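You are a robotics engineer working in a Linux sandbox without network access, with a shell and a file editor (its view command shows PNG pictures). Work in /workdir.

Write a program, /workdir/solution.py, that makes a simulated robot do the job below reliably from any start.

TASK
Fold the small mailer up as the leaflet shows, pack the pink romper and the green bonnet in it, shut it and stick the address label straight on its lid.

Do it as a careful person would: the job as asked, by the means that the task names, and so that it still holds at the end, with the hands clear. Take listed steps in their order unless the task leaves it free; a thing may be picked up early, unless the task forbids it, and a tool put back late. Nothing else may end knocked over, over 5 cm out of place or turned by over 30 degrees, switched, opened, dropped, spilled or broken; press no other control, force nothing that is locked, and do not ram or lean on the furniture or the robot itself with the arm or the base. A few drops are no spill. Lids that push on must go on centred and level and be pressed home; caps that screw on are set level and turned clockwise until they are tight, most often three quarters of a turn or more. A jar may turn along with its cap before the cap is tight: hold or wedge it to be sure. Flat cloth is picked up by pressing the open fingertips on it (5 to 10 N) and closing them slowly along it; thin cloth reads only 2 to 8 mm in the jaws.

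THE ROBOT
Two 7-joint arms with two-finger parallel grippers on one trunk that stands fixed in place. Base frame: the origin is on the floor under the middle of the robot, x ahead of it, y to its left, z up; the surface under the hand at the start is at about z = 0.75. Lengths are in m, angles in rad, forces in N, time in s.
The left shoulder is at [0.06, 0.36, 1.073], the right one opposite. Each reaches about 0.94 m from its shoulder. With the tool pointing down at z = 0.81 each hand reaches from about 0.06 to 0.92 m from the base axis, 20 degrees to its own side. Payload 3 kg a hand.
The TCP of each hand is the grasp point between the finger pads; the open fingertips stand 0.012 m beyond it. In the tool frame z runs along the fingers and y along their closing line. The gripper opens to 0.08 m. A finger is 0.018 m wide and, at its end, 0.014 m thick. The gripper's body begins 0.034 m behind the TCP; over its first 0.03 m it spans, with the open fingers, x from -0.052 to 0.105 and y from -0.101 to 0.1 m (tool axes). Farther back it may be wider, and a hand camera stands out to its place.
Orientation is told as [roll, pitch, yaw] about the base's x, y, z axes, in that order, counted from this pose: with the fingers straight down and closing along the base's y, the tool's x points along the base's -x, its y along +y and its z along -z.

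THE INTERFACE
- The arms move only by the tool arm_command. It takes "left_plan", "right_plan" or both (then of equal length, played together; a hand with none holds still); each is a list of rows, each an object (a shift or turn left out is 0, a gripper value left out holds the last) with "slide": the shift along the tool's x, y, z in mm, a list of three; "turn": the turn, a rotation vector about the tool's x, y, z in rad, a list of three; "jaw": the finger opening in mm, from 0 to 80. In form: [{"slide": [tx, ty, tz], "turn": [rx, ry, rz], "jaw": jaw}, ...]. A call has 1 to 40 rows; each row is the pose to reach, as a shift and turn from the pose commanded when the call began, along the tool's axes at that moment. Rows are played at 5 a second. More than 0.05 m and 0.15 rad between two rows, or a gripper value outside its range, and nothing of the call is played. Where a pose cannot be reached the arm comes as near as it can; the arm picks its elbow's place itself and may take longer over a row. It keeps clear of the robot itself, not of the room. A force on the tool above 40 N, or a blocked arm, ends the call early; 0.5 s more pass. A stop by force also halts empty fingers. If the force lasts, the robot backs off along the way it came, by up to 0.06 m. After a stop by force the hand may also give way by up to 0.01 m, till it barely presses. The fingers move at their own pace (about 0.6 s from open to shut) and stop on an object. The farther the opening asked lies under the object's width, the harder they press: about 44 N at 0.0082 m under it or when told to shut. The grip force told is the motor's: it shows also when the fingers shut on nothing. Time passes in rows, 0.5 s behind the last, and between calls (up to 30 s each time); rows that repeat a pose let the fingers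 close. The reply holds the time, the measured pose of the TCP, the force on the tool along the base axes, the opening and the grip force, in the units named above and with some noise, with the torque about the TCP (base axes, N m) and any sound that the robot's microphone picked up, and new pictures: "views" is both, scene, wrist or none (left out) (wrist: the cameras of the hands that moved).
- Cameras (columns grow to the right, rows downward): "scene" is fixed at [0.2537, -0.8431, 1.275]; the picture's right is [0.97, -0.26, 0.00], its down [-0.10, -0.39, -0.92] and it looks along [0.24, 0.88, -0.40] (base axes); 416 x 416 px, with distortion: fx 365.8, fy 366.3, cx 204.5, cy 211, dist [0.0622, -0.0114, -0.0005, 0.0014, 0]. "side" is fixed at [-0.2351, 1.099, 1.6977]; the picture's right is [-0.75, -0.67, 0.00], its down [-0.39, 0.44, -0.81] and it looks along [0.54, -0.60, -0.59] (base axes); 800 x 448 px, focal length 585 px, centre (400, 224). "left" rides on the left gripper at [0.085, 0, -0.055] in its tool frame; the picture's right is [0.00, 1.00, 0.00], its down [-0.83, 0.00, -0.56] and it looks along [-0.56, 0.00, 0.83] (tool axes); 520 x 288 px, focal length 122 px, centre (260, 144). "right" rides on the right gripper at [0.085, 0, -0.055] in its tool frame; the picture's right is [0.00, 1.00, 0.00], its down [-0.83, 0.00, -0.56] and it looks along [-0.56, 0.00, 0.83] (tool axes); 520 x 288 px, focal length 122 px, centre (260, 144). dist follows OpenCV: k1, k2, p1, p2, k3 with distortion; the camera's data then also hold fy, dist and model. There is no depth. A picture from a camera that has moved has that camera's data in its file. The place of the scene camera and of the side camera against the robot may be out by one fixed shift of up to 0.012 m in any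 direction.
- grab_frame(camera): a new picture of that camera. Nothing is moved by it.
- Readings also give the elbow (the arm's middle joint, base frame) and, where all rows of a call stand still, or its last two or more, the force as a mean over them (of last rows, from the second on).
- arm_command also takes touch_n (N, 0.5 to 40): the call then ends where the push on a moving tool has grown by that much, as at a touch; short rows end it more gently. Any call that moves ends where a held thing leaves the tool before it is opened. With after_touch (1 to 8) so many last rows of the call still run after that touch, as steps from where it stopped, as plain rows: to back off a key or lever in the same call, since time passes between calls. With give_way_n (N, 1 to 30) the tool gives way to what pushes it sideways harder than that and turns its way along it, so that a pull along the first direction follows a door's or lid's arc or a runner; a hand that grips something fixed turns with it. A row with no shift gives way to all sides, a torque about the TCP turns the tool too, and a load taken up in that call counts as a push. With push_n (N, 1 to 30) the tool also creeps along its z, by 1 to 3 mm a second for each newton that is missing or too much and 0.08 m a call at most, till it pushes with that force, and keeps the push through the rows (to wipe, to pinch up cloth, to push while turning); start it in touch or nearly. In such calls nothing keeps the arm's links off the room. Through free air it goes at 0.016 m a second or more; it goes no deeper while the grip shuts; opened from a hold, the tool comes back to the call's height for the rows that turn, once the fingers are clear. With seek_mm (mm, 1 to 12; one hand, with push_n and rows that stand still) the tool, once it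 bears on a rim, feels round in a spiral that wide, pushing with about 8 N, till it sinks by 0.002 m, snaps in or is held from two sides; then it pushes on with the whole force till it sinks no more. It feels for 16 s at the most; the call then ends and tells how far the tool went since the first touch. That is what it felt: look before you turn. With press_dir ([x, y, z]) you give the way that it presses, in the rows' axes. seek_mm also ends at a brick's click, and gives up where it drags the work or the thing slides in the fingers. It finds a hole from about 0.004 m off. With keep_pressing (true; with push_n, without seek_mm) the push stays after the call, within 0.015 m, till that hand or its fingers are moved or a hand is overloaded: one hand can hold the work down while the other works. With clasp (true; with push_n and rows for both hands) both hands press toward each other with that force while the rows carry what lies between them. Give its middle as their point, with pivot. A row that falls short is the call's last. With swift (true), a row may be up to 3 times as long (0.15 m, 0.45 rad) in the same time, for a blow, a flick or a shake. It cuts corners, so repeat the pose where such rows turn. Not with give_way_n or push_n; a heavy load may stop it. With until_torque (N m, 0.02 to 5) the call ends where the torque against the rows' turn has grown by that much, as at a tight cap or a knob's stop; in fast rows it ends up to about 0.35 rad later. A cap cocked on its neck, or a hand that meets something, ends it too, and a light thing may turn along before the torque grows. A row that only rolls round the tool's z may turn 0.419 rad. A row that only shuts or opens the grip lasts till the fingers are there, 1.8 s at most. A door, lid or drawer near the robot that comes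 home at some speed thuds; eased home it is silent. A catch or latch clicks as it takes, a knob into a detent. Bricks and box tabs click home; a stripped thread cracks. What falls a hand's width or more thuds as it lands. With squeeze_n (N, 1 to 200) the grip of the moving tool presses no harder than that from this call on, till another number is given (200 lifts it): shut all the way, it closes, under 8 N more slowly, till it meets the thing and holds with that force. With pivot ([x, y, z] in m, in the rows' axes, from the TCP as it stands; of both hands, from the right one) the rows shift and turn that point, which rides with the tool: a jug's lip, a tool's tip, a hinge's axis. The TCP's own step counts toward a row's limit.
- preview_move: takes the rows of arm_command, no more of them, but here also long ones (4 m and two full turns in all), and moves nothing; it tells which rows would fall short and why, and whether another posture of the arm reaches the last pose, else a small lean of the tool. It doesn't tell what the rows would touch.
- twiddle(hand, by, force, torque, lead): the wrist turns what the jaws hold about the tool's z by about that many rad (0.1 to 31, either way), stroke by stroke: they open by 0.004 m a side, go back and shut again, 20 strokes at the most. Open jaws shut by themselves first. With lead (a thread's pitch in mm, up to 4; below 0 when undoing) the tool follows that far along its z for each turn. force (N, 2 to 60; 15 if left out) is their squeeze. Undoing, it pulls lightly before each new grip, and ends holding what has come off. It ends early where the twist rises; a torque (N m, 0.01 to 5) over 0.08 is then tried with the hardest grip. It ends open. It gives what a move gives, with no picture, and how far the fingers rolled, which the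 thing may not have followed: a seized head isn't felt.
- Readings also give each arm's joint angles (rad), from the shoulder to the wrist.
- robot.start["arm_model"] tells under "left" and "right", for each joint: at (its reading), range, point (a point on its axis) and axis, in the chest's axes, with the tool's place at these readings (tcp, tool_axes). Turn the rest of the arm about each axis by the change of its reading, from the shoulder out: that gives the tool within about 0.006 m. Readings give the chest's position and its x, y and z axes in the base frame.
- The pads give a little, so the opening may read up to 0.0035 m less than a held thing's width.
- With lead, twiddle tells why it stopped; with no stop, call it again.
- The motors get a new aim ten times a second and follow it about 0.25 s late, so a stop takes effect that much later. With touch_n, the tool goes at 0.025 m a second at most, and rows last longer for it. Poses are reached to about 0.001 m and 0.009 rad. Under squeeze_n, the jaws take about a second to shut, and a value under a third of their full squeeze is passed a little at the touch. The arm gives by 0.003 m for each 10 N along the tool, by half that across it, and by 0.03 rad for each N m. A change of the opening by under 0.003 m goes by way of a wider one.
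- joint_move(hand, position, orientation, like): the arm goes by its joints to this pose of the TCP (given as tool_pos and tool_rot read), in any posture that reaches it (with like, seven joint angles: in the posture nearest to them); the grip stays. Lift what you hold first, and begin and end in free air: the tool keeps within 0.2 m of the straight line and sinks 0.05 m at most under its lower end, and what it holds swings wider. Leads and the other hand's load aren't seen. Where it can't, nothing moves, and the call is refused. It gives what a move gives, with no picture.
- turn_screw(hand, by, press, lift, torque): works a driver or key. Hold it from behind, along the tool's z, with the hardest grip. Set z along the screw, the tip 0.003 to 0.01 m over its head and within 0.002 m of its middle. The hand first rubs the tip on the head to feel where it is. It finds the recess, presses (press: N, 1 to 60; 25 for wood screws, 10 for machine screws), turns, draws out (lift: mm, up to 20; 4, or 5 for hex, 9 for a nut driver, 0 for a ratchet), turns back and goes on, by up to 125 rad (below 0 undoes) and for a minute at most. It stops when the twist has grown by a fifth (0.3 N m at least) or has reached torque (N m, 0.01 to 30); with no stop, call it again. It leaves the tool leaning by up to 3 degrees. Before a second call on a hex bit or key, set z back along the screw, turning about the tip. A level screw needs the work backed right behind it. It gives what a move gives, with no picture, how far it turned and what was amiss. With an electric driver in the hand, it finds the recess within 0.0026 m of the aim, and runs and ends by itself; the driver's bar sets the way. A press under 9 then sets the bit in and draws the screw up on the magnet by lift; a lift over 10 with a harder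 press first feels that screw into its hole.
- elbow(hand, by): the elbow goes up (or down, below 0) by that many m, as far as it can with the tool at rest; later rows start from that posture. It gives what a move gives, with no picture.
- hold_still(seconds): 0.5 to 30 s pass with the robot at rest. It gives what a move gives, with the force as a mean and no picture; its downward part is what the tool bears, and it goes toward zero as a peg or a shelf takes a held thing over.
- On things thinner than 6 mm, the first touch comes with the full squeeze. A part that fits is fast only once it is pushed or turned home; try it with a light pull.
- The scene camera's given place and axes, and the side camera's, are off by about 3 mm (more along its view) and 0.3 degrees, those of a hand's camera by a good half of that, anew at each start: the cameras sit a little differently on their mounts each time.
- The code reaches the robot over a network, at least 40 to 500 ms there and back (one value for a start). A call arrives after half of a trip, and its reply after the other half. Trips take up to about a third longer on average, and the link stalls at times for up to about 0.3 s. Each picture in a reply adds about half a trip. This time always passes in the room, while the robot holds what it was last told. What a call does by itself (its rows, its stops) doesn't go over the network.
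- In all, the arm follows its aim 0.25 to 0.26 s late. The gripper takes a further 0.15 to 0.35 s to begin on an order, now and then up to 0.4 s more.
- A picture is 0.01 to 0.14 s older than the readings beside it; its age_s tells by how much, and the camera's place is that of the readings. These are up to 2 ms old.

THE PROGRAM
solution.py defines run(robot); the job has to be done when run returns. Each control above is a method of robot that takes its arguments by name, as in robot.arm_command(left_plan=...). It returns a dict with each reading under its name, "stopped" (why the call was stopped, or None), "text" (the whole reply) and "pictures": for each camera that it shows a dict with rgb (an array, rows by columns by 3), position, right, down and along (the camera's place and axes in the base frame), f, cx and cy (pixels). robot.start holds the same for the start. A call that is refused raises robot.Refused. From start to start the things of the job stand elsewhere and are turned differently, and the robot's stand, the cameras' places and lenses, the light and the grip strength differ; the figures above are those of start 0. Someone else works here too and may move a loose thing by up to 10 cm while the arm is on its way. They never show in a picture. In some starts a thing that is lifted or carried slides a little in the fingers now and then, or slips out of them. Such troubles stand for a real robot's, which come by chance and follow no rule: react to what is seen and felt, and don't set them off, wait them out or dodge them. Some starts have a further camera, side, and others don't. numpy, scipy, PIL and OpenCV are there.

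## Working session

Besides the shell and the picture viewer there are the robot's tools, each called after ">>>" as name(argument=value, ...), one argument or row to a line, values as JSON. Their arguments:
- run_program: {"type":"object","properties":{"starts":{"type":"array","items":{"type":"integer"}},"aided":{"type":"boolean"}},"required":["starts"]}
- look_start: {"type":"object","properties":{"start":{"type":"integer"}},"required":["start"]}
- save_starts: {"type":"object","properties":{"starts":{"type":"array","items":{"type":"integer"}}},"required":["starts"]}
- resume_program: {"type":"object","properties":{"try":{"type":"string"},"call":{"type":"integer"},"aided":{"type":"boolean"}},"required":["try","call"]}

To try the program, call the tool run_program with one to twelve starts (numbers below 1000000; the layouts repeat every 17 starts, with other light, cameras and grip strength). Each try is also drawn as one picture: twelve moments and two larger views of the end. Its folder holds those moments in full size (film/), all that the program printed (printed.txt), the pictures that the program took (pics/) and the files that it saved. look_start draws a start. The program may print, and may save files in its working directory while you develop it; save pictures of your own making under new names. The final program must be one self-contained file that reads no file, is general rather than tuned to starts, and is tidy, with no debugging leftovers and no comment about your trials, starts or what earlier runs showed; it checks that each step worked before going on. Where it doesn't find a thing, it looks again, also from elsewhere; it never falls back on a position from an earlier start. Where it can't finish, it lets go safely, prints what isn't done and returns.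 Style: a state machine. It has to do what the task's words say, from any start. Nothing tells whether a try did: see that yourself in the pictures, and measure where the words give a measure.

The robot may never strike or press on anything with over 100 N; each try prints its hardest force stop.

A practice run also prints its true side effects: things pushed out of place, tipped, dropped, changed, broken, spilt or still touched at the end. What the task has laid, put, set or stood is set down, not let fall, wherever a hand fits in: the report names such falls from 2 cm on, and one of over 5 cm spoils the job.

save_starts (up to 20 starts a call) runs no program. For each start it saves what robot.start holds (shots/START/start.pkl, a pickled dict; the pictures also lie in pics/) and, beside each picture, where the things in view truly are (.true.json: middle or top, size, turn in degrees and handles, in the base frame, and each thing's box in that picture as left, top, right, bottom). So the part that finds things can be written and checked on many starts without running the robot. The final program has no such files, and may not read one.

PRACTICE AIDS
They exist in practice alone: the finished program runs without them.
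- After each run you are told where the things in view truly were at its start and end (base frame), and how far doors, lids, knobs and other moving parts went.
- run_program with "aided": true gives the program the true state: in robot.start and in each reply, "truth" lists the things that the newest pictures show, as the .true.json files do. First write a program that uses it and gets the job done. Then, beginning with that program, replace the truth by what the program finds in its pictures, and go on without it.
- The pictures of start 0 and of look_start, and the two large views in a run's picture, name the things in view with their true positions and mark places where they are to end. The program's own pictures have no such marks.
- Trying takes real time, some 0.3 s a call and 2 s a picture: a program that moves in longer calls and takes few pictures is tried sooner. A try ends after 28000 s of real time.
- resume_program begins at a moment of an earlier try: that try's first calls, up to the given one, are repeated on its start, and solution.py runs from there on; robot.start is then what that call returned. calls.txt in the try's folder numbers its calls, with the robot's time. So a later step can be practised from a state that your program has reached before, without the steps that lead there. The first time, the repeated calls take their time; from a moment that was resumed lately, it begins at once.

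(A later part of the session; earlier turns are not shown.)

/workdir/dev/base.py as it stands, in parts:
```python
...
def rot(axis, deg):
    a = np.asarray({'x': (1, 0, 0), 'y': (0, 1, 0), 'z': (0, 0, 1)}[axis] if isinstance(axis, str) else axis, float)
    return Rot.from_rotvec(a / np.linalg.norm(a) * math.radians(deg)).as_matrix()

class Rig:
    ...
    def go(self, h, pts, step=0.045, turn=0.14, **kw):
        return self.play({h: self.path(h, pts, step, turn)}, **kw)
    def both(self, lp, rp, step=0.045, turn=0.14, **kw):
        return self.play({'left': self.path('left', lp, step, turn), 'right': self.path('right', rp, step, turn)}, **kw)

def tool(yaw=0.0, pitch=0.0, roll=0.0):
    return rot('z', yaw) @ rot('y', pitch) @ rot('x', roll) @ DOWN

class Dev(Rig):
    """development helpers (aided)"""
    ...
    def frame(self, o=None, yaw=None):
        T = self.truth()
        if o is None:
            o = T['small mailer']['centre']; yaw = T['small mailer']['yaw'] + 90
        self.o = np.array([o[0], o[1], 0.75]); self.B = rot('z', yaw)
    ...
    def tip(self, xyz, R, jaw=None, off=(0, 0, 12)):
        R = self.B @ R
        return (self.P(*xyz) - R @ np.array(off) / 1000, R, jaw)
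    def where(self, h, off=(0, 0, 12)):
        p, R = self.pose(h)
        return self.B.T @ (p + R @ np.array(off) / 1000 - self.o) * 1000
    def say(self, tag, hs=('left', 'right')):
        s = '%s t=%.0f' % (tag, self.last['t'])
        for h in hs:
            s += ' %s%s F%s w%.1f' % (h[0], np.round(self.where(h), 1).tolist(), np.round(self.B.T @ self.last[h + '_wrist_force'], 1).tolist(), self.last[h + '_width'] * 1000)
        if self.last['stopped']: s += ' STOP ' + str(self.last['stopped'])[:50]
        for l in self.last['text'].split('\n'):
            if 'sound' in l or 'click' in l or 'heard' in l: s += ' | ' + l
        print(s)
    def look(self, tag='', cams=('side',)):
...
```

>>> run_program(
  starts=[9],
  aided=true,
)

```text
start 9: the program ran to its end; ended at 45 s after 23 calls; force stops 1, the hardest at 40 N; side effects: order box is still touched; picture: runs/005_start9/film.png
truly, at the start (base frame, m): small mailer middle [0.488, -0.049, 0.751], turned -91.0 degrees; pink romper middle [0.526, 0.274, 0.758], turned 7.0 degrees; small mailer inside top [0.492, -0.049, 0.753], turned -91.0 degrees; green bonnet middle [0.495, 0.393, 0.759], turned 9.0 degrees; address label middle [0.458, -0.452, 0.825], turned -81.0 degrees; small mailer left inner wall middle [0.492, 0.158, 0.751], turned to -0.0 degrees (shut 90.0, open 0.0); small mailer left wall top middle [0.491, 0.123, 0.751], turned to -0.0 degrees (shut 90.0, open 0.0); small mailer left outer wall middle [0.49, 0.087, 0.751], turned to -0.0 degrees (shut 90.0, open 0.0); small mailer left back ear middle [0.57, 0.071, 0.751], turned to 0.0 degrees (shut 90.0, open 0.0); small mailer right back ear middle [0.565, -0.171, 0.751], turned to 0.0 degrees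 (shut 90.0, open 0.0); small mailer right lid wing middle [0.646, -0.167, 0.751], turned to 0.0 degrees (shut 90.0, open 0.0); small mailer left front ear middle [0.411, 0.074, 0.751], turned to -0.0 degrees (shut 90.0, open 0.0); small mailer right wall top middle [0.485, -0.221, 0.751], turned to -0.0 degrees (shut 90.0, open 0.0); small mailer right inner wall middle [0.484, -0.256, 0.751], turned to -0.0 degrees (shut 90.0, open 0.0); small mailer right outer wall middle [0.485, -0.185, 0.751], turned to -0.0 degrees (shut 90.0, open 0.0); small mailer left lid wing middle [0.65, 0.064, 0.751], turned to 0.0 degrees (shut 90.0, open 0.0)
truly, at the end (base frame, m): small mailer middle [0.493, -0.05, 0.751], turned -90.0 degrees; pink romper middle [0.526, 0.274, 0.758], turned 7.0 degrees; small mailer inside top [0.497, -0.05, 0.753], turned -90.0 degrees; green bonnet middle [0.495, 0.393, 0.759], turned 9.0 degrees; address label middle [0.458, -0.452, 0.825], turned -81.0 degrees; small mailer left outer wall middle [0.494, 0.086, 0.752], turned to 0.0 degrees (shut 90.0, open 0.0); small mailer left back ear middle [0.573, 0.071, 0.752], turned to 0.0 degrees (shut 90.0, open 0.0); small mailer left wall top middle [0.494, 0.122, 0.752], turned to -0.0 degrees (shut 90.0, open 0.0); small mailer right front ear middle [0.414, -0.17, 0.752], turned to 0.0 degrees (shut 90.0, open 0.0); small mailer front wall middle [0.413, -0.049, 0.751], turned to -0.0 degrees (shut 90.0, open 0.0); small mailer back wall middle [0.575, -0.05, 0.752], turned to 0.0 degrees (shut 90.0, open 0.0); small mailer left front ear middle [0.414, 0.072, 0.752], turned to 0.0 degrees (shut 90.0, open 0.0); small mailer left inner wall middle [0.494, 0.157, 0.752], turned to -0.0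 degrees (shut 90.0, open 0.0); small mailer left lid wing middle [0.654, 0.066, 0.752], turned to 0.0 degrees (shut 90.0, open 0.0); small mailer right outer wall middle [0.493, -0.186, 0.752], turned to 0.0 degrees (shut 90.0, open 0.0); small mailer lid middle [0.654, -0.05, 0.752], turned to -0.0 degrees (shut 90.0, open 0.0)
truly, parts that move: small mailer left inner wall turns from 90 (shut) to 0 (open) degrees: -0 at the start, -0 to -0 on the way, -0 at the end; small mailer left wall top turns from 90 (shut) to 0 (open) degrees: -0 at the start, -0 to -0 on the way, -0 at the end; small mailer left outer wall turns from 90 (shut) to 0 (open) degrees: -0 at the start, -0 to -0 on the way, 0 at the end; small mailer left back ear turns from 90 (shut) to 0 (open) degrees: 0 at the start, 0 to 0 on the way, 0 at the end; small mailer right back ear turns from 90 (shut) to 0 (open) degrees: 0 at the start, 0 to 0 on the way, 0 at the end; small mailer right lid wing turns from 90 (shut) to 0 (open) degrees: 0 at the start, 0 to 0 on the way, 0 at the end; small mailer left front ear turns from 90 (shut) to 0 (open) degrees: -0 at the start, -0 to -0 on the way, 0 at the end; small mailer right wall top turns from 90 (shut) to 0 (open) degrees: -0 at the start, -0 to -0 on the way, -0 at the end
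pre t=4 l[29.2, 87.5, 12.6] F[-0.1, -0.2, 0.9] w0.4 r[-128.6, -69.7, 7.6] F[0.2, 0.5, -0.1] w0.0
ltouch t=5 l[29.8, 87.7, 6.0] F[0.3, 0.6, 0.5] w0.4 STOP stopped in row 4 (left hand): the force on the too
lpress t=7 l[30.0, 87.4, 4.3] F[-5.7, 4.3, 19.7] w0.4
rtouch t=9 r[-129.1, -70.2, 0.4] F[0.2, 0.6, 0.2] w0.0 STOP stopped in row 6 (right hand): the force on the to
up t=10 r[-127.9, -69.6, 0.5] F[-0.1, 0.4, 0.0] w0.0
edge t=12 r[-118.9, -70.2, 1.2] F[-0.2, 0.6, 0.5] w0.0 STOP stopped in row 6 (right hand): the force on the to
load t=13 l[30.9, 87.8, 6.0] F[0.3, 0.5, 0.6] w0.4 r[-117.7, -69.9, 1.0] F[0.0, 0.0, 0.0] w0.0
th3 t=15 r[-117.5, -70.0, 4.8] F[-0.3, -0.2, 0.3] w0.0
th8 t=17 r[-116.4, -69.4, 9.9] F[-0.3, 0.5, 0.5] w0.0
  LOOK   box[5.0, 0.0, 2.0] yaw0 tilt0
th15 t=20 r[-115.0, -70.4, 17.4] F[0.4, -0.6, 0.3] w0.0
th25 t=22 r[-111.2, -70.0, 27.1] F[-0.2, -0.0, 0.5] w0.0
  LOOK   box[5.0, 0.0, 2.0] yaw0 tilt0
th35 t=25 r[-105.6, -69.7, 37.1] F[-0.2, -0.3, 0.5] w0.0
th50 t=27 r[-94.9, -70.0, 46.5] F[-0.1, 0.4, -0.7] w0.0
th70 t=30 r[-75.1, -69.8, 50.1] F[0.5, -0.4, 0.6] w0.0
th90 t=32 r[-53.9, -69.8, 49.3] F[-1.0, -1.2, 0.1] w0.0
  LOOK 90  box[5.0, 0.0, 2.0] yaw0 tilt0
  LOOK released  box[5.0, -1.0, 1.0] yaw0 tilt0
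  LOOK 10s  box[5.0, -1.0, 1.0] yaw0 tilt0
```

```bash
cd /workdir; sed -i "s/str(self.last\['stopped'\])\[:50\]/str(self.last['stopped'])[11:130]/" dev/base.py
cat > dev/e2.py <<'EOF'
def run(robot):
    g = Dev(robot); g.frame((0.4882,-0.049), -1.0)
    RL = tool(0,0,-12); RR = tool(0)
    g.both([g.tip((30,88,150), RL, 0)], [g.tip((-128,-70,150), RR, 0)])
    g.both([g.tip((30,88,12), RL, 0)], [g.tip((-128,-70,8), RR, 0)])
    g.both([g.tip((30,88,-1), RL, 0)]+[(None,)]*3, [g.tip((-128,-70,0.7), RR, 0)], step=0.003); g.say('pre')
    for x in (-124,-123,-122,-121,-120,-119):
        g.go('right', [g.tip((x,-70,0.7), RR)]+[(None,)]*3); g.say('x%d'%x)
        if g.last['right_wrist_force'][0] < -5: break
    x0 = x
    def arc(th, dr, low=0):
        t = math.radians(th)
        return g.tip((x0 + 65 - (65-dr)*math.cos(t), -70, 0.7+(65-dr)*math.sin(t)-low), RR)
    for th in (3,8,15,25,35):
        g.go('right', [arc(th,0)]+[(None,)]*3, step=0.002); g.say('th%d'%th,('right',))
        if th in (8,25): g.look()
    for th,low in ((50,3),(70,10),(90,15)):
        g.go('right', [arc(th,0,low)]+[(None,)]*3, step=0.004); g.say('th%d'%th,('right',))
    g.look('90')
    g.go('right', [g.tip((-110,-70,50),RR)]); g.look('released')
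    robot.hold_still(seconds=10); g.look('10s')
EOF
cat dev/base.py dev/e2.py > solution.py
```

```text
(no output)
```

>>> run_program(
  starts=[9],
  aided=true,
)

```text
start 9: the program ran to its end; ended at 47 s after 24 calls; force stops 0; side effects: order box is still touched; picture: runs/006_start9/film.png
truly, at the start (base frame, m): small mailer middle [0.488, -0.049, 0.751], turned -91.0 degrees; pink romper middle [0.526, 0.274, 0.758], turned 7.0 degrees; small mailer inside top [0.492, -0.049, 0.753], turned -91.0 degrees; green bonnet middle [0.495, 0.393, 0.759], turned 9.0 degrees; address label middle [0.458, -0.452, 0.825], turned -81.0 degrees; small mailer left inner wall middle [0.492, 0.158, 0.751], turned to -0.0 degrees (shut 90.0, open 0.0); small mailer left wall top middle [0.491, 0.123, 0.751], turned to -0.0 degrees (shut 90.0, open 0.0); small mailer left outer wall middle [0.49, 0.087, 0.751], turned to -0.0 degrees (shut 90.0, open 0.0); small mailer left back ear middle [0.57, 0.071, 0.751], turned to 0.0 degrees (shut 90.0, open 0.0); small mailer right back ear middle [0.565, -0.171, 0.751], turned to 0.0 degrees (shut 90.0, open 0.0); small mailer right lid wing middle [0.646, -0.167, 0.751], turned to 0.0 degrees (shut 90.0, open 0.0); small mailer left front ear middle [0.411, 0.074, 0.751], turned to -0.0 degrees (shut 90.0, open 0.0); small mailer right wall top middle [0.485, -0.221, 0.751], turned to -0.0 degrees (shut 90.0, open 0.0); small mailer right inner wall middle [0.484, -0.256, 0.751], turned to -0.0 degrees (shut 90.0, open 0.0); small mailer right outer wall middle [0.485, -0.185, 0.751], turned to -0.0 degrees (shut 90.0, open 0.0); small mailer left lid wing middle [0.65, 0.064, 0.751],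 turned to 0.0 degrees (shut 90.0, open 0.0)
truly, at the end (base frame, m): small mailer middle [0.491, -0.05, 0.751], turned -90.0 degrees; pink romper middle [0.526, 0.274, 0.758], turned 7.0 degrees; small mailer inside top [0.495, -0.05, 0.753], turned -90.0 degrees; green bonnet middle [0.495, 0.393, 0.759], turned 9.0 degrees; address label middle [0.458, -0.452, 0.825], turned -81.0 degrees; small mailer left outer wall middle [0.491, 0.086, 0.752], turned to 0.8 degrees (shut 90.0, open 0.0); small mailer left back ear middle [0.57, 0.071, 0.752], turned to 0.9 degrees (shut 90.0, open 0.0); small mailer right front ear middle [0.411, -0.171, 0.752], turned to -0.0 degrees (shut 90.0, open 0.0); small mailer left wall top middle [0.491, 0.122, 0.752], turned to -0.0 degrees (shut 90.0, open 0.0); small mailer front wall middle [0.41, -0.05, 0.752], turned to 1.2 degrees (shut 90.0, open 0.0); small mailer back wall middle [0.572, -0.05, 0.752], turned to 0.0 degrees (shut 90.0, open 0.0); small mailer left front ear middle [0.411, 0.072, 0.752], turned to 0.7 degrees (shut 90.0, open 0.0); small mailer left inner wall middle [0.491, 0.157, 0.753], turned to -0.0 degrees (shut 90.0, open 0.0); small mailer left lid wing middle [0.651, 0.066, 0.752], turned to 0.8 degrees (shut 90.0, open 0.0); small mailer right outer wall middle [0.49, -0.186, 0.752], turned to 0.0 degrees (shut 90.0, open 0.0); small mailer lid middle [0.651, -0.05, 0.752], turned to -0.0 degrees (shut 90.0, open 0.0)
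truly, parts that move: small mailer left inner wall turns from 90 (shut) to 0 (open) degrees: -0 at the start, -0 to -0 on the way, -0 at the end; small mailer left wall top turns from 90 (shut) to 0 (open) degrees: -0 at the start, -0 to -0 on the way, -0 at the end; small mailer left outer wall turns from 90 (shut) to 0 (open) degrees: -0 at the start, -0 to 0.8 on the way, 0.8 at the end; small mailer left back ear turns from 90 (shut) to 0 (open) degrees: 0 at the start, 0 to 0.9 on the way, 0.9 at the end; small mailer right back ear turns from 90 (shut) to 0 (open) degrees: 0 at the start, 0 to 0 on the way, 0 at the end; small mailer right lid wing turns from 90 (shut) to 0 (open) degrees: 0 at the start, 0 to 0 on the way, 0 at the end; small mailer left front ear turns from 90 (shut) to 0 (open) degrees: -0 at the start, -0 to 0.7 on the way, 0.7 at the end; small mailer right wall top turns from 90 (shut) to 0 (open) degrees: -0 at the start, -0.1 to -0 on the way, -0.1 at the end
pre t=6 l[30.4, 87.7, 5.1] F[-2.0, 1.0, 11.9] w0.4 r[-128.8, -70.1, 0.6] F[-0.3, -0.3, -0.2] w0.0
x-124 t=8 l[30.5, 87.7, 5.1] F[-2.8, 0.5, 11.5] w0.4 r[-124.0, -70.7, 0.9] F[0.4, 0.8, -0.2] w0.0
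x-123 t=9 l[30.5, 87.7, 5.0] F[-4.3, 0.7, 13.4] w0.4 r[-123.7, -69.9, 1.0] F[0.4, 0.5, -0.8] w0.0
x-122 t=10 l[30.5, 87.7, 5.0] F[-2.6, 1.0, 13.1] w0.4 r[-123.0, -70.5, 0.7] F[0.5, 0.3, 0.4] w0.0
x-121 t=12 l[30.7, 87.7, 5.0] F[-2.2, 1.0, 13.1] w0.4 r[-121.8, -70.2, 0.8] F[-0.7, -1.6, -0.4] w0.0
x-120 t=14 l[30.9, 87.7, 5.0] F[-2.2, -0.0, 11.8] w0.4 r[-120.7, -69.9, 0.9] F[-1.0, -0.7, 0.1] w0.0
x-119 t=15 l[31.0, 87.6, 5.1] F[-0.8, -0.0, 11.8] w0.4 r[-119.3, -70.4, 0.8] F[-2.2, -1.8, 0.0] w0.0
th3 t=17 r[-119.4, -70.1, 4.3] F[-0.9, -0.9, 0.4] w0.0
th8 t=19 r[-118.6, -70.0, 9.5] F[0.2, -0.3, -0.2] w0.0
  LOOK  fw=1 lbe=1 lfe=1 llw=1 low=1 box[3.0, -1.0, 2.0] yaw0 tilt0
th15 t=21 r[-117.0, -69.9, 17.1] F[-0.3, 0.5, 0.0] w0.0
th25 t=24 r[-112.9, -70.7, 28.1] F[0.4, -0.7, 0.4] w0.0
  LOOK  fw=1 lbe=1 lfe=1 llw=1 low=1 box[3.0, -1.0, 1.0] yaw0 tilt0
th35 t=27 r[-107.5, -70.5, 37.3] F[-0.4, 0.6, 0.2] w0.0
th50 t=29 r[-95.9, -69.7, 47.2] F[-1.2, 0.1, 0.6] w0.0
th70 t=31 r[-76.5, -70.0, 51.7] F[-0.2, 1.2, 0.7] w0.0
th90 t=34 r[-54.6, -70.1, 51.0] F[0.2, 0.4, 0.3] w0.0
  LOOK 90 fw=1 lbe=1 lfe=1 llw=1 low=1 box[3.0, -1.0, 1.0] yaw0 tilt0
  LOOK released fw=1 lbe=1 lfe=1 llw=1 low=1 box[3.0, -1.0, 1.0] yaw0 tilt0
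  LOOK 10s fw=1 lbe=1 lfe=1 llw=1 low=1 box[3.0, -1.0, 1.0] yaw0 tilt0
```

```bash
cd /workdir; cat > dev/e2.py <<'EOF'
def run(robot):
    g = Dev(robot); g.frame((0.4882,-0.049), -1.0)
    RL = tool(-180,-10,0); RR = tool(0)
    g.both([g.tip((30,200,170), tool(-90), 80),g.tip((30,45,150), RL, 80)], [g.tip((-128,-150,150), RR, 0)])
    Y=-22
    g.both([g.tip((30,45,12), RL)], [g.tip((-128,Y,100), RR, 0),g.tip((-128,Y,8), RR, 0)])
    g.both([g.tip((30,45,-4), RL)]+[(None,)]*3, [g.tip((-128,Y,0.7), RR, 0)], step=0.003); g.say('pre')
    for x in (-122,-121,-120,-119,-118,-117):
        g.go('right', [g.tip((x,Y,0.7), RR)]+[(None,)]*3); g.say('x%d'%x,('right',))
        if g.last['right_wrist_force'][0] < -6: break
    x0 = x
    def arc(th, dr, low=0):
        t = math.radians(th)
        return g.tip((x0 + 65 - (65-dr)*math.cos(t), Y, 0.7+(65-dr)*math.sin(t)-low), RR)
    for th in (3,8,15,25,35):
        g.go('right', [arc(th,0)]+[(None,)]*3, step=0.002); g.say('th%d'%th,('right',))
        if th in (8,35): g.look()
    g.go('right', [g.tip((-135,Y,40),RR)]); g.look('released')
    robot.hold_still(seconds=10); g.look('10s')
EOF
cat dev/base.py dev/e2.py > solution.py
```

```text
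(no output)
```

>>> run_program(
  starts=[9],
  aided=true,
)

```text
start 9: the program ran to its end; ended at 38 s after 20 calls; force stops 1, the hardest at 40 N; side effects: order box is still touched; picture: runs/007_start9/film.png
truly, at the start (base frame, m): small mailer middle [0.488, -0.049, 0.751], turned -91.0 degrees; pink romper middle [0.526, 0.274, 0.758], turned 7.0 degrees; small mailer inside top [0.492, -0.049, 0.753], turned -91.0 degrees; green bonnet middle [0.495, 0.393, 0.759], turned 9.0 degrees; address label middle [0.458, -0.452, 0.825], turned -81.0 degrees; small mailer left inner wall middle [0.492, 0.158, 0.751], turned to -0.0 degrees (shut 90.0, open 0.0); small mailer left wall top middle [0.491, 0.123, 0.751], turned to -0.0 degrees (shut 90.0, open 0.0); small mailer left outer wall middle [0.49, 0.087, 0.751], turned to -0.0 degrees (shut 90.0, open 0.0); small mailer left back ear middle [0.57, 0.071, 0.751], turned to 0.0 degrees (shut 90.0, open 0.0); small mailer right back ear middle [0.565, -0.171, 0.751], turned to 0.0 degrees (shut 90.0, open 0.0); small mailer right lid wing middle [0.646, -0.167, 0.751], turned to 0.0 degrees (shut 90.0, open 0.0); small mailer left front ear middle [0.411, 0.074, 0.751], turned to -0.0 degrees (shut 90.0, open 0.0); small mailer right wall top middle [0.485, -0.221, 0.751], turned to -0.0 degrees (shut 90.0, open 0.0); small mailer right inner wall middle [0.484, -0.256, 0.751], turned to -0.0 degrees (shut 90.0, open 0.0); small mailer right outer wall middle [0.485, -0.185, 0.751], turned to -0.0 degrees (shut 90.0, open 0.0); small mailer left lid wing middle [0.65, 0.064, 0.751], turned to 0.0 degrees (shut 90.0, open 0.0)
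truly, at the end (base frame, m): small mailer middle [0.492, -0.05, 0.751], turned -91.0 degrees; pink romper middle [0.526, 0.274, 0.758], turned 7.0 degrees; small mailer inside top [0.496, -0.05, 0.753], turned -91.0 degrees; green bonnet middle [0.495, 0.393, 0.759], turned 9.0 degrees; address label middle [0.458, -0.452, 0.825], turned -81.0 degrees; small mailer back wall middle [0.573, -0.051, 0.751], turned to 0.0 degrees (shut 90.0, open 0.0); small mailer front wall middle [0.411, -0.049, 0.751], turned to -0.0 degrees (shut 90.0, open 0.0); small mailer left back ear middle [0.573, 0.07, 0.752], turned to 0.0 degrees (shut 90.0, open 0.0); small mailer left outer wall middle [0.494, 0.086, 0.752], turned to 0.0 degrees (shut 90.0, open 0.0); small mailer right front ear middle [0.411, -0.17, 0.752], turned to 0.0 degrees (shut 90.0, open 0.0); small mailer left wall top middle [0.494, 0.122, 0.752], turned to -0.0 degrees (shut 90.0, open 0.0); small mailer left front ear middle [0.414, 0.072, 0.751], turned to 0.0 degrees (shut 90.0, open 0.0); small mailer lid middle [0.653, -0.052, 0.752], turned to -0.0 degrees (shut 90.0, open 0.0); small mailer left lid wing middle [0.653, 0.064, 0.752], turned to 0.0 degrees (shut 90.0, open 0.0); small mailer left inner wall middle [0.495, 0.157, 0.752], turned to -0.0 degrees (shut 90.0, open 0.0); small mailer right back ear middle [0.57, -0.172, 0.752], turned to 0.0 degrees (shut 90.0, open 0.0)
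truly, parts that move: small mailer left inner wall turns from 90 (shut) to 0 (open) degrees: -0 at the start, -0 to -0 on the way, -0 at the end; small mailer left wall top turns from 90 (shut) to 0 (open) degrees: -0 at the start, -0 to -0 on the way, -0 at the end; small mailer left outer wall turns from 90 (shut) to 0 (open) degrees: -0 at the start, -0 to -0 on the way, 0 at the end; small mailer left back ear turns from 90 (shut) to 0 (open) degrees: 0 at the start, 0 to 0 on the way, 0 at the end; small mailer right back ear turns from 90 (shut) to 0 (open) degrees: 0 at the start, 0 to 0 on the way, 0 at the end; small mailer right lid wing turns from 90 (shut) to 0 (open) degrees: 0 at the start, 0 to 0 on the way, 0 at the end; small mailer left front ear turns from 90 (shut) to 0 (open) degrees: -0 at the start, -0 to -0 on the way, 0 at the end; small mailer right wall top turns from 90 (shut) to 0 (open) degrees: -0 at the start, -0 to -0 on the way, -0 at the end
pre t=10 l[30.8, 44.3, 4.4] F[-4.7, 1.7, 17.4] w79.8 r[-129.1, -22.0, 1.2] F[-0.5, -0.3, -0.3] w0.0
x-122 t=11 r[-126.5, -22.0, 0.5] F[-0.5, -0.6, 0.5] w0.0 STOP row 2 (right hand): the force on the tool passed its limit at 40 N (the readings are from after the stop); the commande
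x-121 t=13 r[-120.9, -22.0, 0.7] F[-0.8, -0.2, 0.3] w0.0
x-120 t=14 r[-120.2, -22.7, 0.6] F[-1.6, -1.8, 0.6] w0.0
x-119 t=16 r[-118.6, -22.1, 0.6] F[-0.2, -0.6, -0.2] w0.0
x-118 t=17 r[-118.6, -22.1, 0.6] F[-0.0, 0.2, -0.4] w0.0
x-117 t=19 r[-118.6, -22.1, 0.5] F[0.2, 0.3, -0.4] w0.0
th3 t=20 r[-118.7, -22.3, 3.3] F[-0.3, -0.3, 0.5] w0.0
SHORT ['right hand out of reach, approached as far as the arm can: row 2 (row 2: the arm would meet the other arm; short by 0.004 m and 0.0 rad)']
th8 t=22 r[-118.7, -22.3, 3.2] F[0.6, -0.2, 0.5] w0.0
  LOOK   box[4.0, -1.0, 1.0] yaw-1 tilt0
SHORT ['right hand out of reach, approached as far as the arm can: row 2 (row 2: the arm would meet the other arm; short by 0.004 m and 0.0 rad)']
th15 t=23 r[-118.7, -22.3, 3.3] F[-0.1, 0.3, -0.9] w0.0
SHORT ['right hand out of reach, approached as far as the arm can: row 2 (row 2: the arm would meet the other arm; short by 0.003 m and 0.0 rad)']
th25 t=24 r[-118.7, -22.3, 3.3] F[-0.1, -0.8, 0.6] w0.0
SHORT ['right hand out of reach, approached as far as the arm can: row 2 (row 2: the arm would meet the other arm; short by 0.004 m and 0.0 rad)']
th35 t=25 r[-118.7, -22.3, 3.3] F[-1.2, 0.2, 0.1] w0.0
  LOOK   box[4.0, -1.0, 1.0] yaw-1 tilt0
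  LOOK released  box[4.0, -1.0, 1.0] yaw-1 tilt0
  LOOK 10s  box[4.0, -1.0, 1.0] yaw-1 tilt0
```

```bash
cd /workdir
python3 - <<'EOF'
s=open('dev/base.py').read()
s=s.replace("s += ' %s%s F%s w%.1f' % (h[0], np.round(self.where(h), 1).tolist(), np.round(self.B.T @ self.last[h + '_wrist_force'], 1).tolist(), self.last[h + '_width'] * 1000)",
"s += ' %s(%.1f %.1f %.1f) F(%.1f %.1f %.1f) w%.1f g%.0f' % (h[0], *self.where(h), *(self.B.T @ self.last[h + '_wrist_force']), self.last[h + '_width'] * 1000, self.last[h + '_finger_force'])")
s=s.replace("    def say(self, tag, hs=('left', 'right')):\n","    def say(self, tag, hs='lr'):\n        hs = [h for h in ('left', 'right') if h[0] in hs]\n        open('log.txt', 'a').write('## %s\\n%s\\n' % (tag, self.last['text']))\n")
open('dev/base.py','w').write(s)
EOF
cat > dev/e2.py <<'EOF'
def run(robot):
    g = Dev(robot); g.frame((0.4882,-0.049), -1.0)
    h='right'; Y=-45
    g.go('left', [g.tip((0,350,250), tool(0))])
    def at(al, z, jaw=None, w=80):
        return g.tip((-22,Y,z), rot('y',al)@tool(90), jaw, off=(0,-(w/2+14),12))
    g.go(h, [at(0,150,80), at(0,10)])
    g.go(h, [at(-0.5,3.5)], step=0.003)
    g.go(h, [at(-0.5,-1.5)]+[(None,)]*2, step=0.001); g.say('press','r')
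    g.go(h, [(None,None,66)]+[(None,)]*5, squeeze_n=8); g.say('squeeze','r')
    for al in (3,6,10,15,20,25,30):
        g.go(h, [at(al,-1.5)]+[(None,)]*2, step=0.002, turn=0.02); g.say('al%d'%al,'r')
        if al in (6,15,30): g.look()
    p,R = g.cmd[h]
    g.go(h, [(p+g.B@np.array([0,0,0.006]),R,80),(None,),(None,),(p+g.B@np.array([0,0,0.09]),R,80)], step=0.01); g.say('up','r'); g.look('released')
    robot.hold_still(seconds=10); g.look('10s')
EOF
cat dev/base.py dev/e2.py > solution.py
```

```text
(no output)
```

>>> run_program(
  starts=[9],
  aided=true,
)

```text
start 9: the program ran to its end; ended at 46 s after 19 calls; force stops 0; side effects: none; picture: runs/008_start9/film.png
truly, at the start (base frame, m): small mailer middle [0.488, -0.049, 0.751], turned -91.0 degrees; pink romper middle [0.526, 0.274, 0.758], turned 7.0 degrees; small mailer inside top [0.492, -0.049, 0.753], turned -91.0 degrees; green bonnet middle [0.495, 0.393, 0.759], turned 9.0 degrees; address label middle [0.458, -0.452, 0.825], turned -81.0 degrees; small mailer left inner wall middle [0.492, 0.158, 0.751], turned to -0.0 degrees (shut 90.0, open 0.0); small mailer left wall top middle [0.491, 0.123, 0.751], turned to -0.0 degrees (shut 90.0, open 0.0); small mailer left outer wall middle [0.49, 0.087, 0.751], turned to -0.0 degrees (shut 90.0, open 0.0); small mailer left back ear middle [0.57, 0.071, 0.751], turned to 0.0 degrees (shut 90.0, open 0.0); small mailer right back ear middle [0.565, -0.171, 0.751], turned to 0.0 degrees (shut 90.0, open 0.0); small mailer right lid wing middle [0.646, -0.167, 0.751], turned to 0.0 degrees (shut 90.0, open 0.0); small mailer left front ear middle [0.411, 0.074, 0.751], turned to -0.0 degrees (shut 90.0, open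 0.0); small mailer right wall top middle [0.485, -0.221, 0.751], turned to -0.0 degrees (shut 90.0, open 0.0); small mailer right inner wall middle [0.484, -0.256, 0.751], turned to -0.0 degrees (shut 90.0, open 0.0); small mailer right outer wall middle [0.485, -0.185, 0.751], turned to -0.0 degrees (shut 90.0, open 0.0); small mailer left lid wing middle [0.65, 0.064, 0.751], turned to 0.0 degrees (shut 90.0, open 0.0)
truly, at the end (base frame, m): small mailer middle [0.487, -0.049, 0.752], turned -91.0 degrees; pink romper middle [0.526, 0.274, 0.758], turned 7.0 degrees; small mailer inside top [0.491, -0.049, 0.753], turned -91.0 degrees; green bonnet middle [0.495, 0.393, 0.759], turned 9.0 degrees; address label middle [0.458, -0.452, 0.825], turned -81.0 degrees; small mailer front wall middle [0.407, -0.047, 0.752], turned to 1.1 degrees (shut 90.0, open 0.0); small mailer right front ear middle [0.406, -0.168, 0.752], turned to 0.0 degrees (shut 90.0, open 0.0); small mailer right outer wall middle [0.485, -0.185, 0.752], turned to 0.0 degrees (shut 90.0, open 0.0); small mailer right wall top middle [0.484, -0.22, 0.752], turned to -0.0 degrees (shut 90.0, open 0.0); small mailer back wall middle [0.568, -0.05, 0.752], turned to -0.0 degrees (shut 90.0, open 0.0); small mailer right back ear middle [0.565, -0.171, 0.752], turned to 0.0 degrees (shut 90.0, open 0.0); small mailer left front ear middle [0.41, 0.074, 0.752], turned to 0.0 degrees (shut 90.0, open 0.0); small mailer right inner wall middle [0.484, -0.255, 0.752], turned to -0.0 degrees (shut 90.0, open 0.0); small mailer left outer wall middle [0.49, 0.087, 0.752], turned to 0.0 degrees (shut 90.0, open 0.0); small mailer left back ear middle [0.569, 0.071, 0.752], turned to 0.0 degrees (shut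 90.0, open 0.0); small mailer left wall top middle [0.49, 0.123, 0.752], turned to 0.0 degrees (shut 90.0, open 0.0)
truly, parts that move: small mailer left inner wall turns from 90 (shut) to 0 (open) degrees: -0 at the start, -0 to -0 on the way, -0 at the end; small mailer left wall top turns from 90 (shut) to 0 (open) degrees: -0 at the start, -0 to -0 on the way, 0 at the end; small mailer left outer wall turns from 90 (shut) to 0 (open) degrees: -0 at the start, -0 to -0 on the way, 0 at the end; small mailer left back ear turns from 90 (shut) to 0 (open) degrees: 0 at the start, 0 to 0 on the way, 0 at the end; small mailer right back ear turns from 90 (shut) to 0 (open) degrees: 0 at the start, 0 to 0 on the way, 0 at the end; small mailer right lid wing turns from 90 (shut) to 0 (open) degrees: 0 at the start, 0 to 0 on the way, 0 at the end; small mailer left front ear turns from 90 (shut) to 0 (open) degrees: -0 at the start, -0 to -0 on the way, 0 at the end; small mailer right wall top turns from 90 (shut) to 0 (open) degrees: -0 at the start, -0 to -0 on the way, -0 at the end
press t=8 r(-75.6 -45.1 2.0) F(-2.7 -2.7 9.1) w79.8 g0
squeeze t=15 r(-75.0 -44.4 2.3) F(-2.1 -1.7 12.5) w75.4 g6
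al3 t=18 r(-74.8 -44.6 4.8) F(-0.2 0.2 7.7) w70.0 g0
al6 t=20 r(-73.8 -44.4 6.8) F(0.3 0.2 8.1) w66.1 g0
  LOOK  fw=1 box[-2.0, 1.0, 1.0] yaw-1 tilt0
al10 t=22 r(-74.0 -44.6 10.2) F(0.1 0.7 5.8) w66.1 g0
al15 t=24 r(-73.3 -44.8 14.6) F(1.8 -0.3 6.5) w66.2 g0
  LOOK  fw=1 box[-2.0, 1.0, 1.0] yaw-1 tilt0
al20 t=26 r(-72.0 -44.7 18.5) F(-0.3 0.4 5.3) w66.1 g0
al25 t=29 r(-70.1 -44.8 22.3) F(-1.1 -0.4 4.9) w66.0 g0
al30 t=31 r(-67.7 -45.2 26.5) F(-0.5 0.9 2.6) w66.1 g0
  LOOK  fw=1 box[-2.0, -0.0, 1.0] yaw-1 tilt0
up t=34 r(-68.5 -44.9 116.0) F(0.1 0.4 -0.1) w79.9 g0
  LOOK released fw=1 box[-1.0, -0.0, 2.0] yaw-1 tilt0
  LOOK 10s fw=1 box[-1.0, -0.0, 2.0] yaw-1 tilt0
```

```bash
cd /workdir; cat > dev/e2.py <<'EOF'
def run(robot):
    g = Dev(robot); g.frame((0.4882,-0.049), -1.0)
    h='right'; Y=-45
    g.go('left', [g.tip((0,350,250), tool(0))])
    X=-22
    def at(al, z, jaw=None, w=80):
        return g.tip((X,Y,z), rot('y',al)@tool(90), jaw, off=(0,-(w/2+14),12))
    g.go(h, [at(0,150,80), at(0,10)])
    for a0, z, sq in ((-1.5,-2.5,8),(-1.5,-5,14),(-1.5,-6,22)):
        g.go(h, [at(a0,4)], step=0.003)
        g.go(h, [at(a0,z)]+[(None,)]*2, step=0.001); g.say('press','r'); print(g.last['right_tool_rot'], g.last['right_wrist_torque'])
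        g.go(h, [(None,None,66)]+[(None,)]*3, squeeze_n=sq); g.say('squeeze','r')
        for al in (0,2,5,10):
            g.go(h, [at(al,z)]+[(None,)]*2, step=0.001, turn=0.01); g.say('al%d'%al,'r')
        T=g.look()
        if T['front wall']['now']>5: break
        p,R = g.cmd[h]
        g.go(h, [(p+g.B@np.array([0,0,0.012]),R),(None,None,80),(None,),(None,)], step=0.01)
        X = -22+(g.B.T@(np.array(T['small mailer']['centre'])-g.o))[0]*1000
    else: return
    for al in (15,20,25,30):
        g.go(h, [at(al,z-al/10)]+[(None,)]*2, step=0.002, turn=0.02); g.say('al%d'%al,'r')
    g.look()
    p,R = g.cmd[h]
    g.go(h, [(p+g.B@np.array([0,0,0.008]),R),(None,None,80),(None,),(None,),(p+g.B@np.array([0,0,0.09]),R,80)], step=0.01); g.say('up','r'); g.look('released')
    robot.hold_still(seconds=10); g.look('10s')
EOF
cat dev/base.py dev/e2.py > solution.py
```

```text
(no output)
```

>>> run_program(
  starts=[9],
  aided=true,
)

```text
start 9: the program ran to its end; ended at 66 s after 29 calls; force stops 2, the hardest at 40 N; side effects: none; picture: runs/009_start9/film.png
truly, at the start (base frame, m): small mailer middle [0.488, -0.049, 0.751], turned -91.0 degrees; pink romper middle [0.526, 0.274, 0.758], turned 7.0 degrees; small mailer inside top [0.492, -0.049, 0.753], turned -91.0 degrees; green bonnet middle [0.495, 0.393, 0.759], turned 9.0 degrees; address label middle [0.458, -0.452, 0.825], turned -81.0 degrees; small mailer left inner wall middle [0.492, 0.158, 0.751], turned to -0.0 degrees (shut 90.0, open 0.0); small mailer left wall top middle [0.491, 0.123, 0.751], turned to -0.0 degrees (shut 90.0, open 0.0); small mailer left outer wall middle [0.49, 0.087, 0.751], turned to -0.0 degrees (shut 90.0, open 0.0); small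 mailer left back ear middle [0.57, 0.071, 0.751], turned to 0.0 degrees (shut 90.0, open 0.0); small mailer right back ear middle [0.565, -0.171, 0.751], turned to 0.0 degrees (shut 90.0, open 0.0); small mailer right lid wing middle [0.646, -0.167, 0.751], turned to 0.0 degrees (shut 90.0, open 0.0); small mailer left front ear middle [0.411, 0.074, 0.751], turned to -0.0 degrees (shut 90.0, open 0.0); small mailer right wall top middle [0.485, -0.221, 0.751], turned to -0.0 degrees (shut 90.0, open 0.0); small mailer right inner wall middle [0.484, -0.256, 0.751], turned to -0.0 degrees (shut 90.0, open 0.0); small mailer right outer wall middle [0.485, -0.185, 0.751], turned to -0.0 degrees (shut 90.0, open 0.0); small mailer left lid wing middle [0.65, 0.064, 0.751], turned to 0.0 degrees (shut 90.0, open 0.0)
truly, at the end (base frame, m): small mailer middle [0.495, -0.048, 0.752], turned -91.0 degrees; pink romper middle [0.526, 0.274, 0.758], turned 7.0 degrees; small mailer inside top [0.499, -0.048, 0.753], turned -91.0 degrees; green bonnet middle [0.495, 0.393, 0.759], turned 9.0 degrees; address label middle [0.458, -0.452, 0.825], turned -81.0 degrees; small mailer front wall middle [0.414, -0.047, 0.752], turned to 1.3 degrees (shut 90.0, open 0.0); small mailer right front ear middle [0.414, -0.168, 0.752], turned to 0.3 degrees (shut 90.0, open 0.0); small mailer right outer wall middle [0.493, -0.184, 0.752], turned to 0.3 degrees (shut 90.0, open 0.0); small mailer right wall top middle [0.493, -0.22, 0.752], turned to -0.1 degrees (shut 90.0, open 0.0); small mailer back wall middle [0.576, -0.049, 0.752], turned to 0.0 degrees (shut 90.0, open 0.0); small mailer left front ear middle [0.418, 0.074, 0.752], turned to 0.0 degrees (shut 90.0, open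 0.0); small mailer right back ear middle [0.573, -0.17, 0.752], turned to 0.0 degrees (shut 90.0, open 0.0); small mailer right inner wall middle [0.492, -0.255, 0.752], turned to -0.1 degrees (shut 90.0, open 0.0); small mailer left outer wall middle [0.497, 0.088, 0.752], turned to 0.1 degrees (shut 90.0, open 0.0); small mailer left back ear middle [0.577, 0.072, 0.752], turned to 0.0 degrees (shut 90.0, open 0.0); small mailer left wall top middle [0.498, 0.124, 0.752], turned to -0.1 degrees (shut 90.0, open 0.0)
truly, parts that move: small mailer left inner wall turns from 90 (shut) to 0 (open) degrees: -0 at the start, -0 to -0 on the way, -0 at the end; small mailer left wall top turns from 90 (shut) to 0 (open) degrees: -0 at the start, -0.1 to -0 on the way, -0.1 at the end; small mailer left outer wall turns from 90 (shut) to 0 (open) degrees: -0 at the start, -0 to 0.2 on the way, 0.1 at the end; small mailer left back ear turns from 90 (shut) to 0 (open) degrees: 0 at the start, 0 to 0 on the way, 0 at the end; small mailer right back ear turns from 90 (shut) to 0 (open) degrees: 0 at the start, 0 to 0 on the way, 0 at the end; small mailer right lid wing turns from 90 (shut) to 0 (open) degrees: 0 at the start, 0 to 0 on the way, 0 at the end; small mailer left front ear turns from 90 (shut) to 0 (open) degrees: -0 at the start, -0 to -0 on the way, 0 at the end; small mailer right wall top turns from 90 (shut) to 0 (open) degrees: -0 at the start, -0.1 to -0 on the way, -0.1 at the end
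press t=9 r(-76.1 -44.7 1.7) F(-5.1 -3.3 16.2) w79.9 g0
[-0.028, -0.002, 1.553] [-0.08, -0.12, -0.06]
squeeze t=15 r(-76.2 -44.5 1.7) F(-4.1 -2.8 16.4) w75.9 g7
al0 t=17 r(-75.7 -44.1 2.5) F(-5.0 -0.1 12.8) w75.3 g5
al2 t=19 r(-75.3 -44.0 3.8) F(-3.3 0.9 10.0) w75.0 g8
al5 t=22 r(-75.1 -44.3 6.1) F(-2.5 1.1 9.8) w74.4 g6
al10 t=26 r(-74.2 -44.7 10.2) F(-1.4 2.0 7.1) w66.5 g0
  LOOK   box[-1.0, -0.0, 1.0] yaw-1 tilt0
press t=33 r(-77.1 -44.6 2.0) F(-3.8 -5.5 22.4) w80.0 g0
[-0.028, 0.0, 1.557] [-0.04, 0.06, -0.03]
squeeze t=34 r(-77.4 -44.1 2.2) F(-0.6 0.3 2.3) w76.7 g0 STOP row 1 (right hand): the force on the tool passed its limit at 40 N (the readings are from after the stop); the commande
al0 t=37 r(-76.3 -44.3 2.1) F(-5.6 -2.2 20.7) w70.2 g12
al2 t=39 r(-76.1 -44.3 3.5) F(-5.2 1.2 17.2) w69.9 g15
al5 t=41 r(-76.0 -44.0 5.5) F(-3.8 0.4 16.3) w69.4 g13
al10 t=44 r(-74.0 -44.2 8.8) F(-1.7 1.3 13.6) w65.4 g0
  LOOK   box[3.0, 1.0, 1.0] yaw-1 tilt0
press t=52 r(-72.6 -45.5 1.7) F(-7.6 -5.3 24.6) w79.8 g0
[-0.028, 0.0, 1.55] [-0.04, -0.03, 0.01]
squeeze t=53 r(-72.2 -45.6 2.0) F(0.7 0.4 0.6) w79.3 g0 STOP row 1 (right hand): the force on the tool passed its limit at 40 N (the readings are from after the stop); the commande
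al0 t=56 r(-72.6 -44.4 2.2) F(-5.7 -3.3 20.5) w66.3 g1
al2 t=58 r(-72.5 -44.1 3.3) F(-3.6 -3.3 18.6) w66.3 g1
al5 t=60 r(-71.7 -44.1 5.3) F(-3.0 -3.0 19.5) w65.2 g0
al10 t=63 r(-71.4 -44.1 9.0) F(-2.0 -2.9 16.1) w65.2 g0
  LOOK  fw=1 box[8.0, 2.0, 1.0] yaw-1 tilt0
```

```bash
cd /workdir; cat > dev/e2.py <<'EOF'
def run(robot):
    g = Dev(robot); g.frame((0.4882,-0.049), -1.0)
    h='right'; Y=-45
    g.go('left', [g.tip((0,350,250), tool(0))])
    X=-20
    def at(al, z, jaw=None, w=80):
        return g.tip((X,Y,z), rot('y',al)@tool(90), jaw, off=(0,-(w/2+14),12))
    g.go(h, [at(0,150,80), at(0,10)])
    a0, z, sq = -1.5,-2.5,8
    g.go(h, [at(a0,4)], step=0.003)
    g.go(h, [at(a0,z)]+[(None,)]*2, step=0.001); g.say('press','r'); g.look('',('right',))
    g.go(h, [(None,None,66)]+[(None,)]*3, squeeze_n=sq); g.say('squeeze','r'); g.look('',('right',))
    for al in (1,3,5,7,9,11):
        g.go(h, [at(al,z-al/5)]+[(None,)]*2, step=0.001, turn=0.01); g.say('al%d'%al,'r'); g.look('',('right',))
EOF
cat dev/base.py dev/e2.py > solution.py
```

```text
(no output)
```

>>> run_program(
  starts=[9],
  aided=true,
)

```text
start 9: the program ran to its end; ended at 31 s after 19 calls; force stops 0; side effects: order box is still touched; picture: runs/010_start9/film.png
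truly, at the start (base frame, m): small mailer middle [0.488, -0.049, 0.751], turned -91.0 degrees; pink romper middle [0.526, 0.274, 0.758], turned 7.0 degrees; small mailer inside top [0.492, -0.049, 0.753], turned -91.0 degrees; green bonnet middle [0.495, 0.393, 0.759], turned 9.0 degrees; address label middle [0.458, -0.452, 0.825], turned -81.0 degrees; small mailer left inner wall middle [0.492, 0.158, 0.751], turned to -0.0 degrees (shut 90.0, open 0.0); small mailer left wall top middle [0.491, 0.123, 0.751], turned to -0.0 degrees (shut 90.0, open 0.0); small mailer left outer wall middle [0.49, 0.087, 0.751], turned to -0.0 degrees (shut 90.0, open 0.0); small mailer left back ear middle [0.57, 0.071, 0.751], turned to 0.0 degrees (shut 90.0, open 0.0); small mailer right back ear middle [0.565, -0.171, 0.751], turned to 0.0 degrees (shut 90.0, open 0.0); small mailer right lid wing middle [0.646, -0.167, 0.751], turned to 0.0 degrees (shut 90.0, open 0.0); small mailer left front ear middle [0.411, 0.074, 0.751], turned to -0.0 degrees (shut 90.0, open 0.0); small mailer right wall top middle [0.485, -0.221, 0.751], turned to -0.0 degrees (shut 90.0, open 0.0); small mailer right inner wall middle [0.484, -0.256, 0.751], turned to -0.0 degrees (shut 90.0, open 0.0); small mailer right outer wall middle [0.485, -0.185, 0.751], turned to -0.0 degrees (shut 90.0, open 0.0); small mailer left lid wing middle [0.65, 0.064, 0.751], turned to 0.0 degrees (shut 90.0, open 0.0)
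truly, at the end (base frame, m): small mailer middle [0.489, -0.048, 0.751], turned -91.0 degrees; pink romper middle [0.526, 0.274, 0.758], turned 7.0 degrees; small mailer inside top [0.493, -0.048, 0.753], turned -91.0 degrees; green bonnet middle [0.495, 0.393, 0.759], turned 9.0 degrees; address label middle [0.458, -0.452, 0.825], turned -81.0 degrees; small mailer front wall middle [0.409, -0.047, 0.752], turned to 0.1 degrees (shut 90.0, open 0.0); small mailer right front ear middle [0.408, -0.168, 0.752], turned to 0.0 degrees (shut 90.0, open 0.0); small mailer right outer wall middle [0.487, -0.184, 0.752], turned to 0.0 degrees (shut 90.0, open 0.0); small mailer right wall top middle [0.486, -0.22, 0.752], turned to -0.0 degrees (shut 90.0, open 0.0); small mailer back wall middle [0.57, -0.05, 0.752], turned to 0.1 degrees (shut 90.0, open 0.0); small mailer left front ear middle [0.412, 0.074, 0.752], turned to 0.0 degrees (shut 90.0, open 0.0); small mailer right back ear middle [0.566, -0.171, 0.752], turned to 0.0 degrees (shut 90.0, open 0.0); small mailer right inner wall middle [0.485, -0.255, 0.752], turned to -0.0 degrees (shut 90.0, open 0.0); small mailer left outer wall middle [0.492, 0.088, 0.752], turned to 0.0 degrees (shut 90.0, open 0.0); small mailer left back ear middle [0.571, 0.071, 0.752], turned to 0.0 degrees (shut 90.0, open 0.0); small mailer left wall top middle [0.493, 0.124, 0.752], turned to -0.0 degrees (shut 90.0, open 0.0)
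truly, parts that move: small mailer left inner wall turns from 90 (shut) to 0 (open) degrees: -0 at the start, -0 to -0 on the way, -0 at the end; small mailer left wall top turns from 90 (shut) to 0 (open) degrees: -0 at the start, -0 to -0 on the way, -0 at the end; small mailer left outer wall turns from 90 (shut) to 0 (open) degrees: -0 at the start, -0 to 0.1 on the way, 0 at the end; small mailer left back ear turns from 90 (shut) to 0 (open) degrees: 0 at the start, 0 to 0 on the way, 0 at the end; small mailer right back ear turns from 90 (shut) to 0 (open) degrees: 0 at the start, 0 to 0 on the way, 0 at the end; small mailer right lid wing turns from 90 (shut) to 0 (open) degrees: 0 at the start, 0 to 0 on the way, 0 at the end; small mailer left front ear turns from 90 (shut) to 0 (open) degrees: -0 at the start, -0 to -0 on the way, 0 at the end; small mailer right wall top turns from 90 (shut) to 0 (open) degrees: -0 at the start, -0 to -0 on the way, -0 at the end
press t=9 r(-73.9 -44.6 1.8) F(-4.4 -3.6 16.0) w79.7 g0
  LOOK   box[-0.0, -0.0, 1.0] yaw-1 tilt0
squeeze t=16 r(-74.2 -44.2 1.8) F(-3.1 -0.9 15.1) w76.4 g7
  LOOK   box[1.0, 0.0, 1.0] yaw-1 tilt0
al1 t=18 r(-73.7 -44.0 2.9) F(-4.2 -0.4 12.5) w75.8 g7
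  LOOK  fw=2 box[2.0, 1.0, 1.0] yaw-1 tilt0
al3 t=21 r(-73.5 -44.0 4.5) F(-3.5 -0.6 11.1) w75.4 g6
  LOOK  fw=4 box[2.0, 1.0, 1.0] yaw-1 tilt0
al5 t=23 r(-73.4 -44.0 5.7) F(-3.2 0.7 10.9) w75.3 g6
  LOOK  fw=6 box[2.0, 1.0, 1.0] yaw-1 tilt0
al7 t=25 r(-73.2 -43.8 7.4) F(-3.9 0.2 11.3) w75.3 g5
  LOOK  fw=9 box[2.0, 1.0, 1.0] yaw-1 tilt0
al9 t=28 r(-72.6 -44.2 8.7) F(-1.9 -0.2 10.5) w75.3 g7
  LOOK  fw=11 box[2.0, 1.0, 1.0] yaw-1 tilt0
al11 t=31 r(-70.0 -44.2 10.0) F(1.7 -0.3 11.4) w66.0 g0
  LOOK   box[1.0, 1.0, 1.0] yaw-1 tilt0
```

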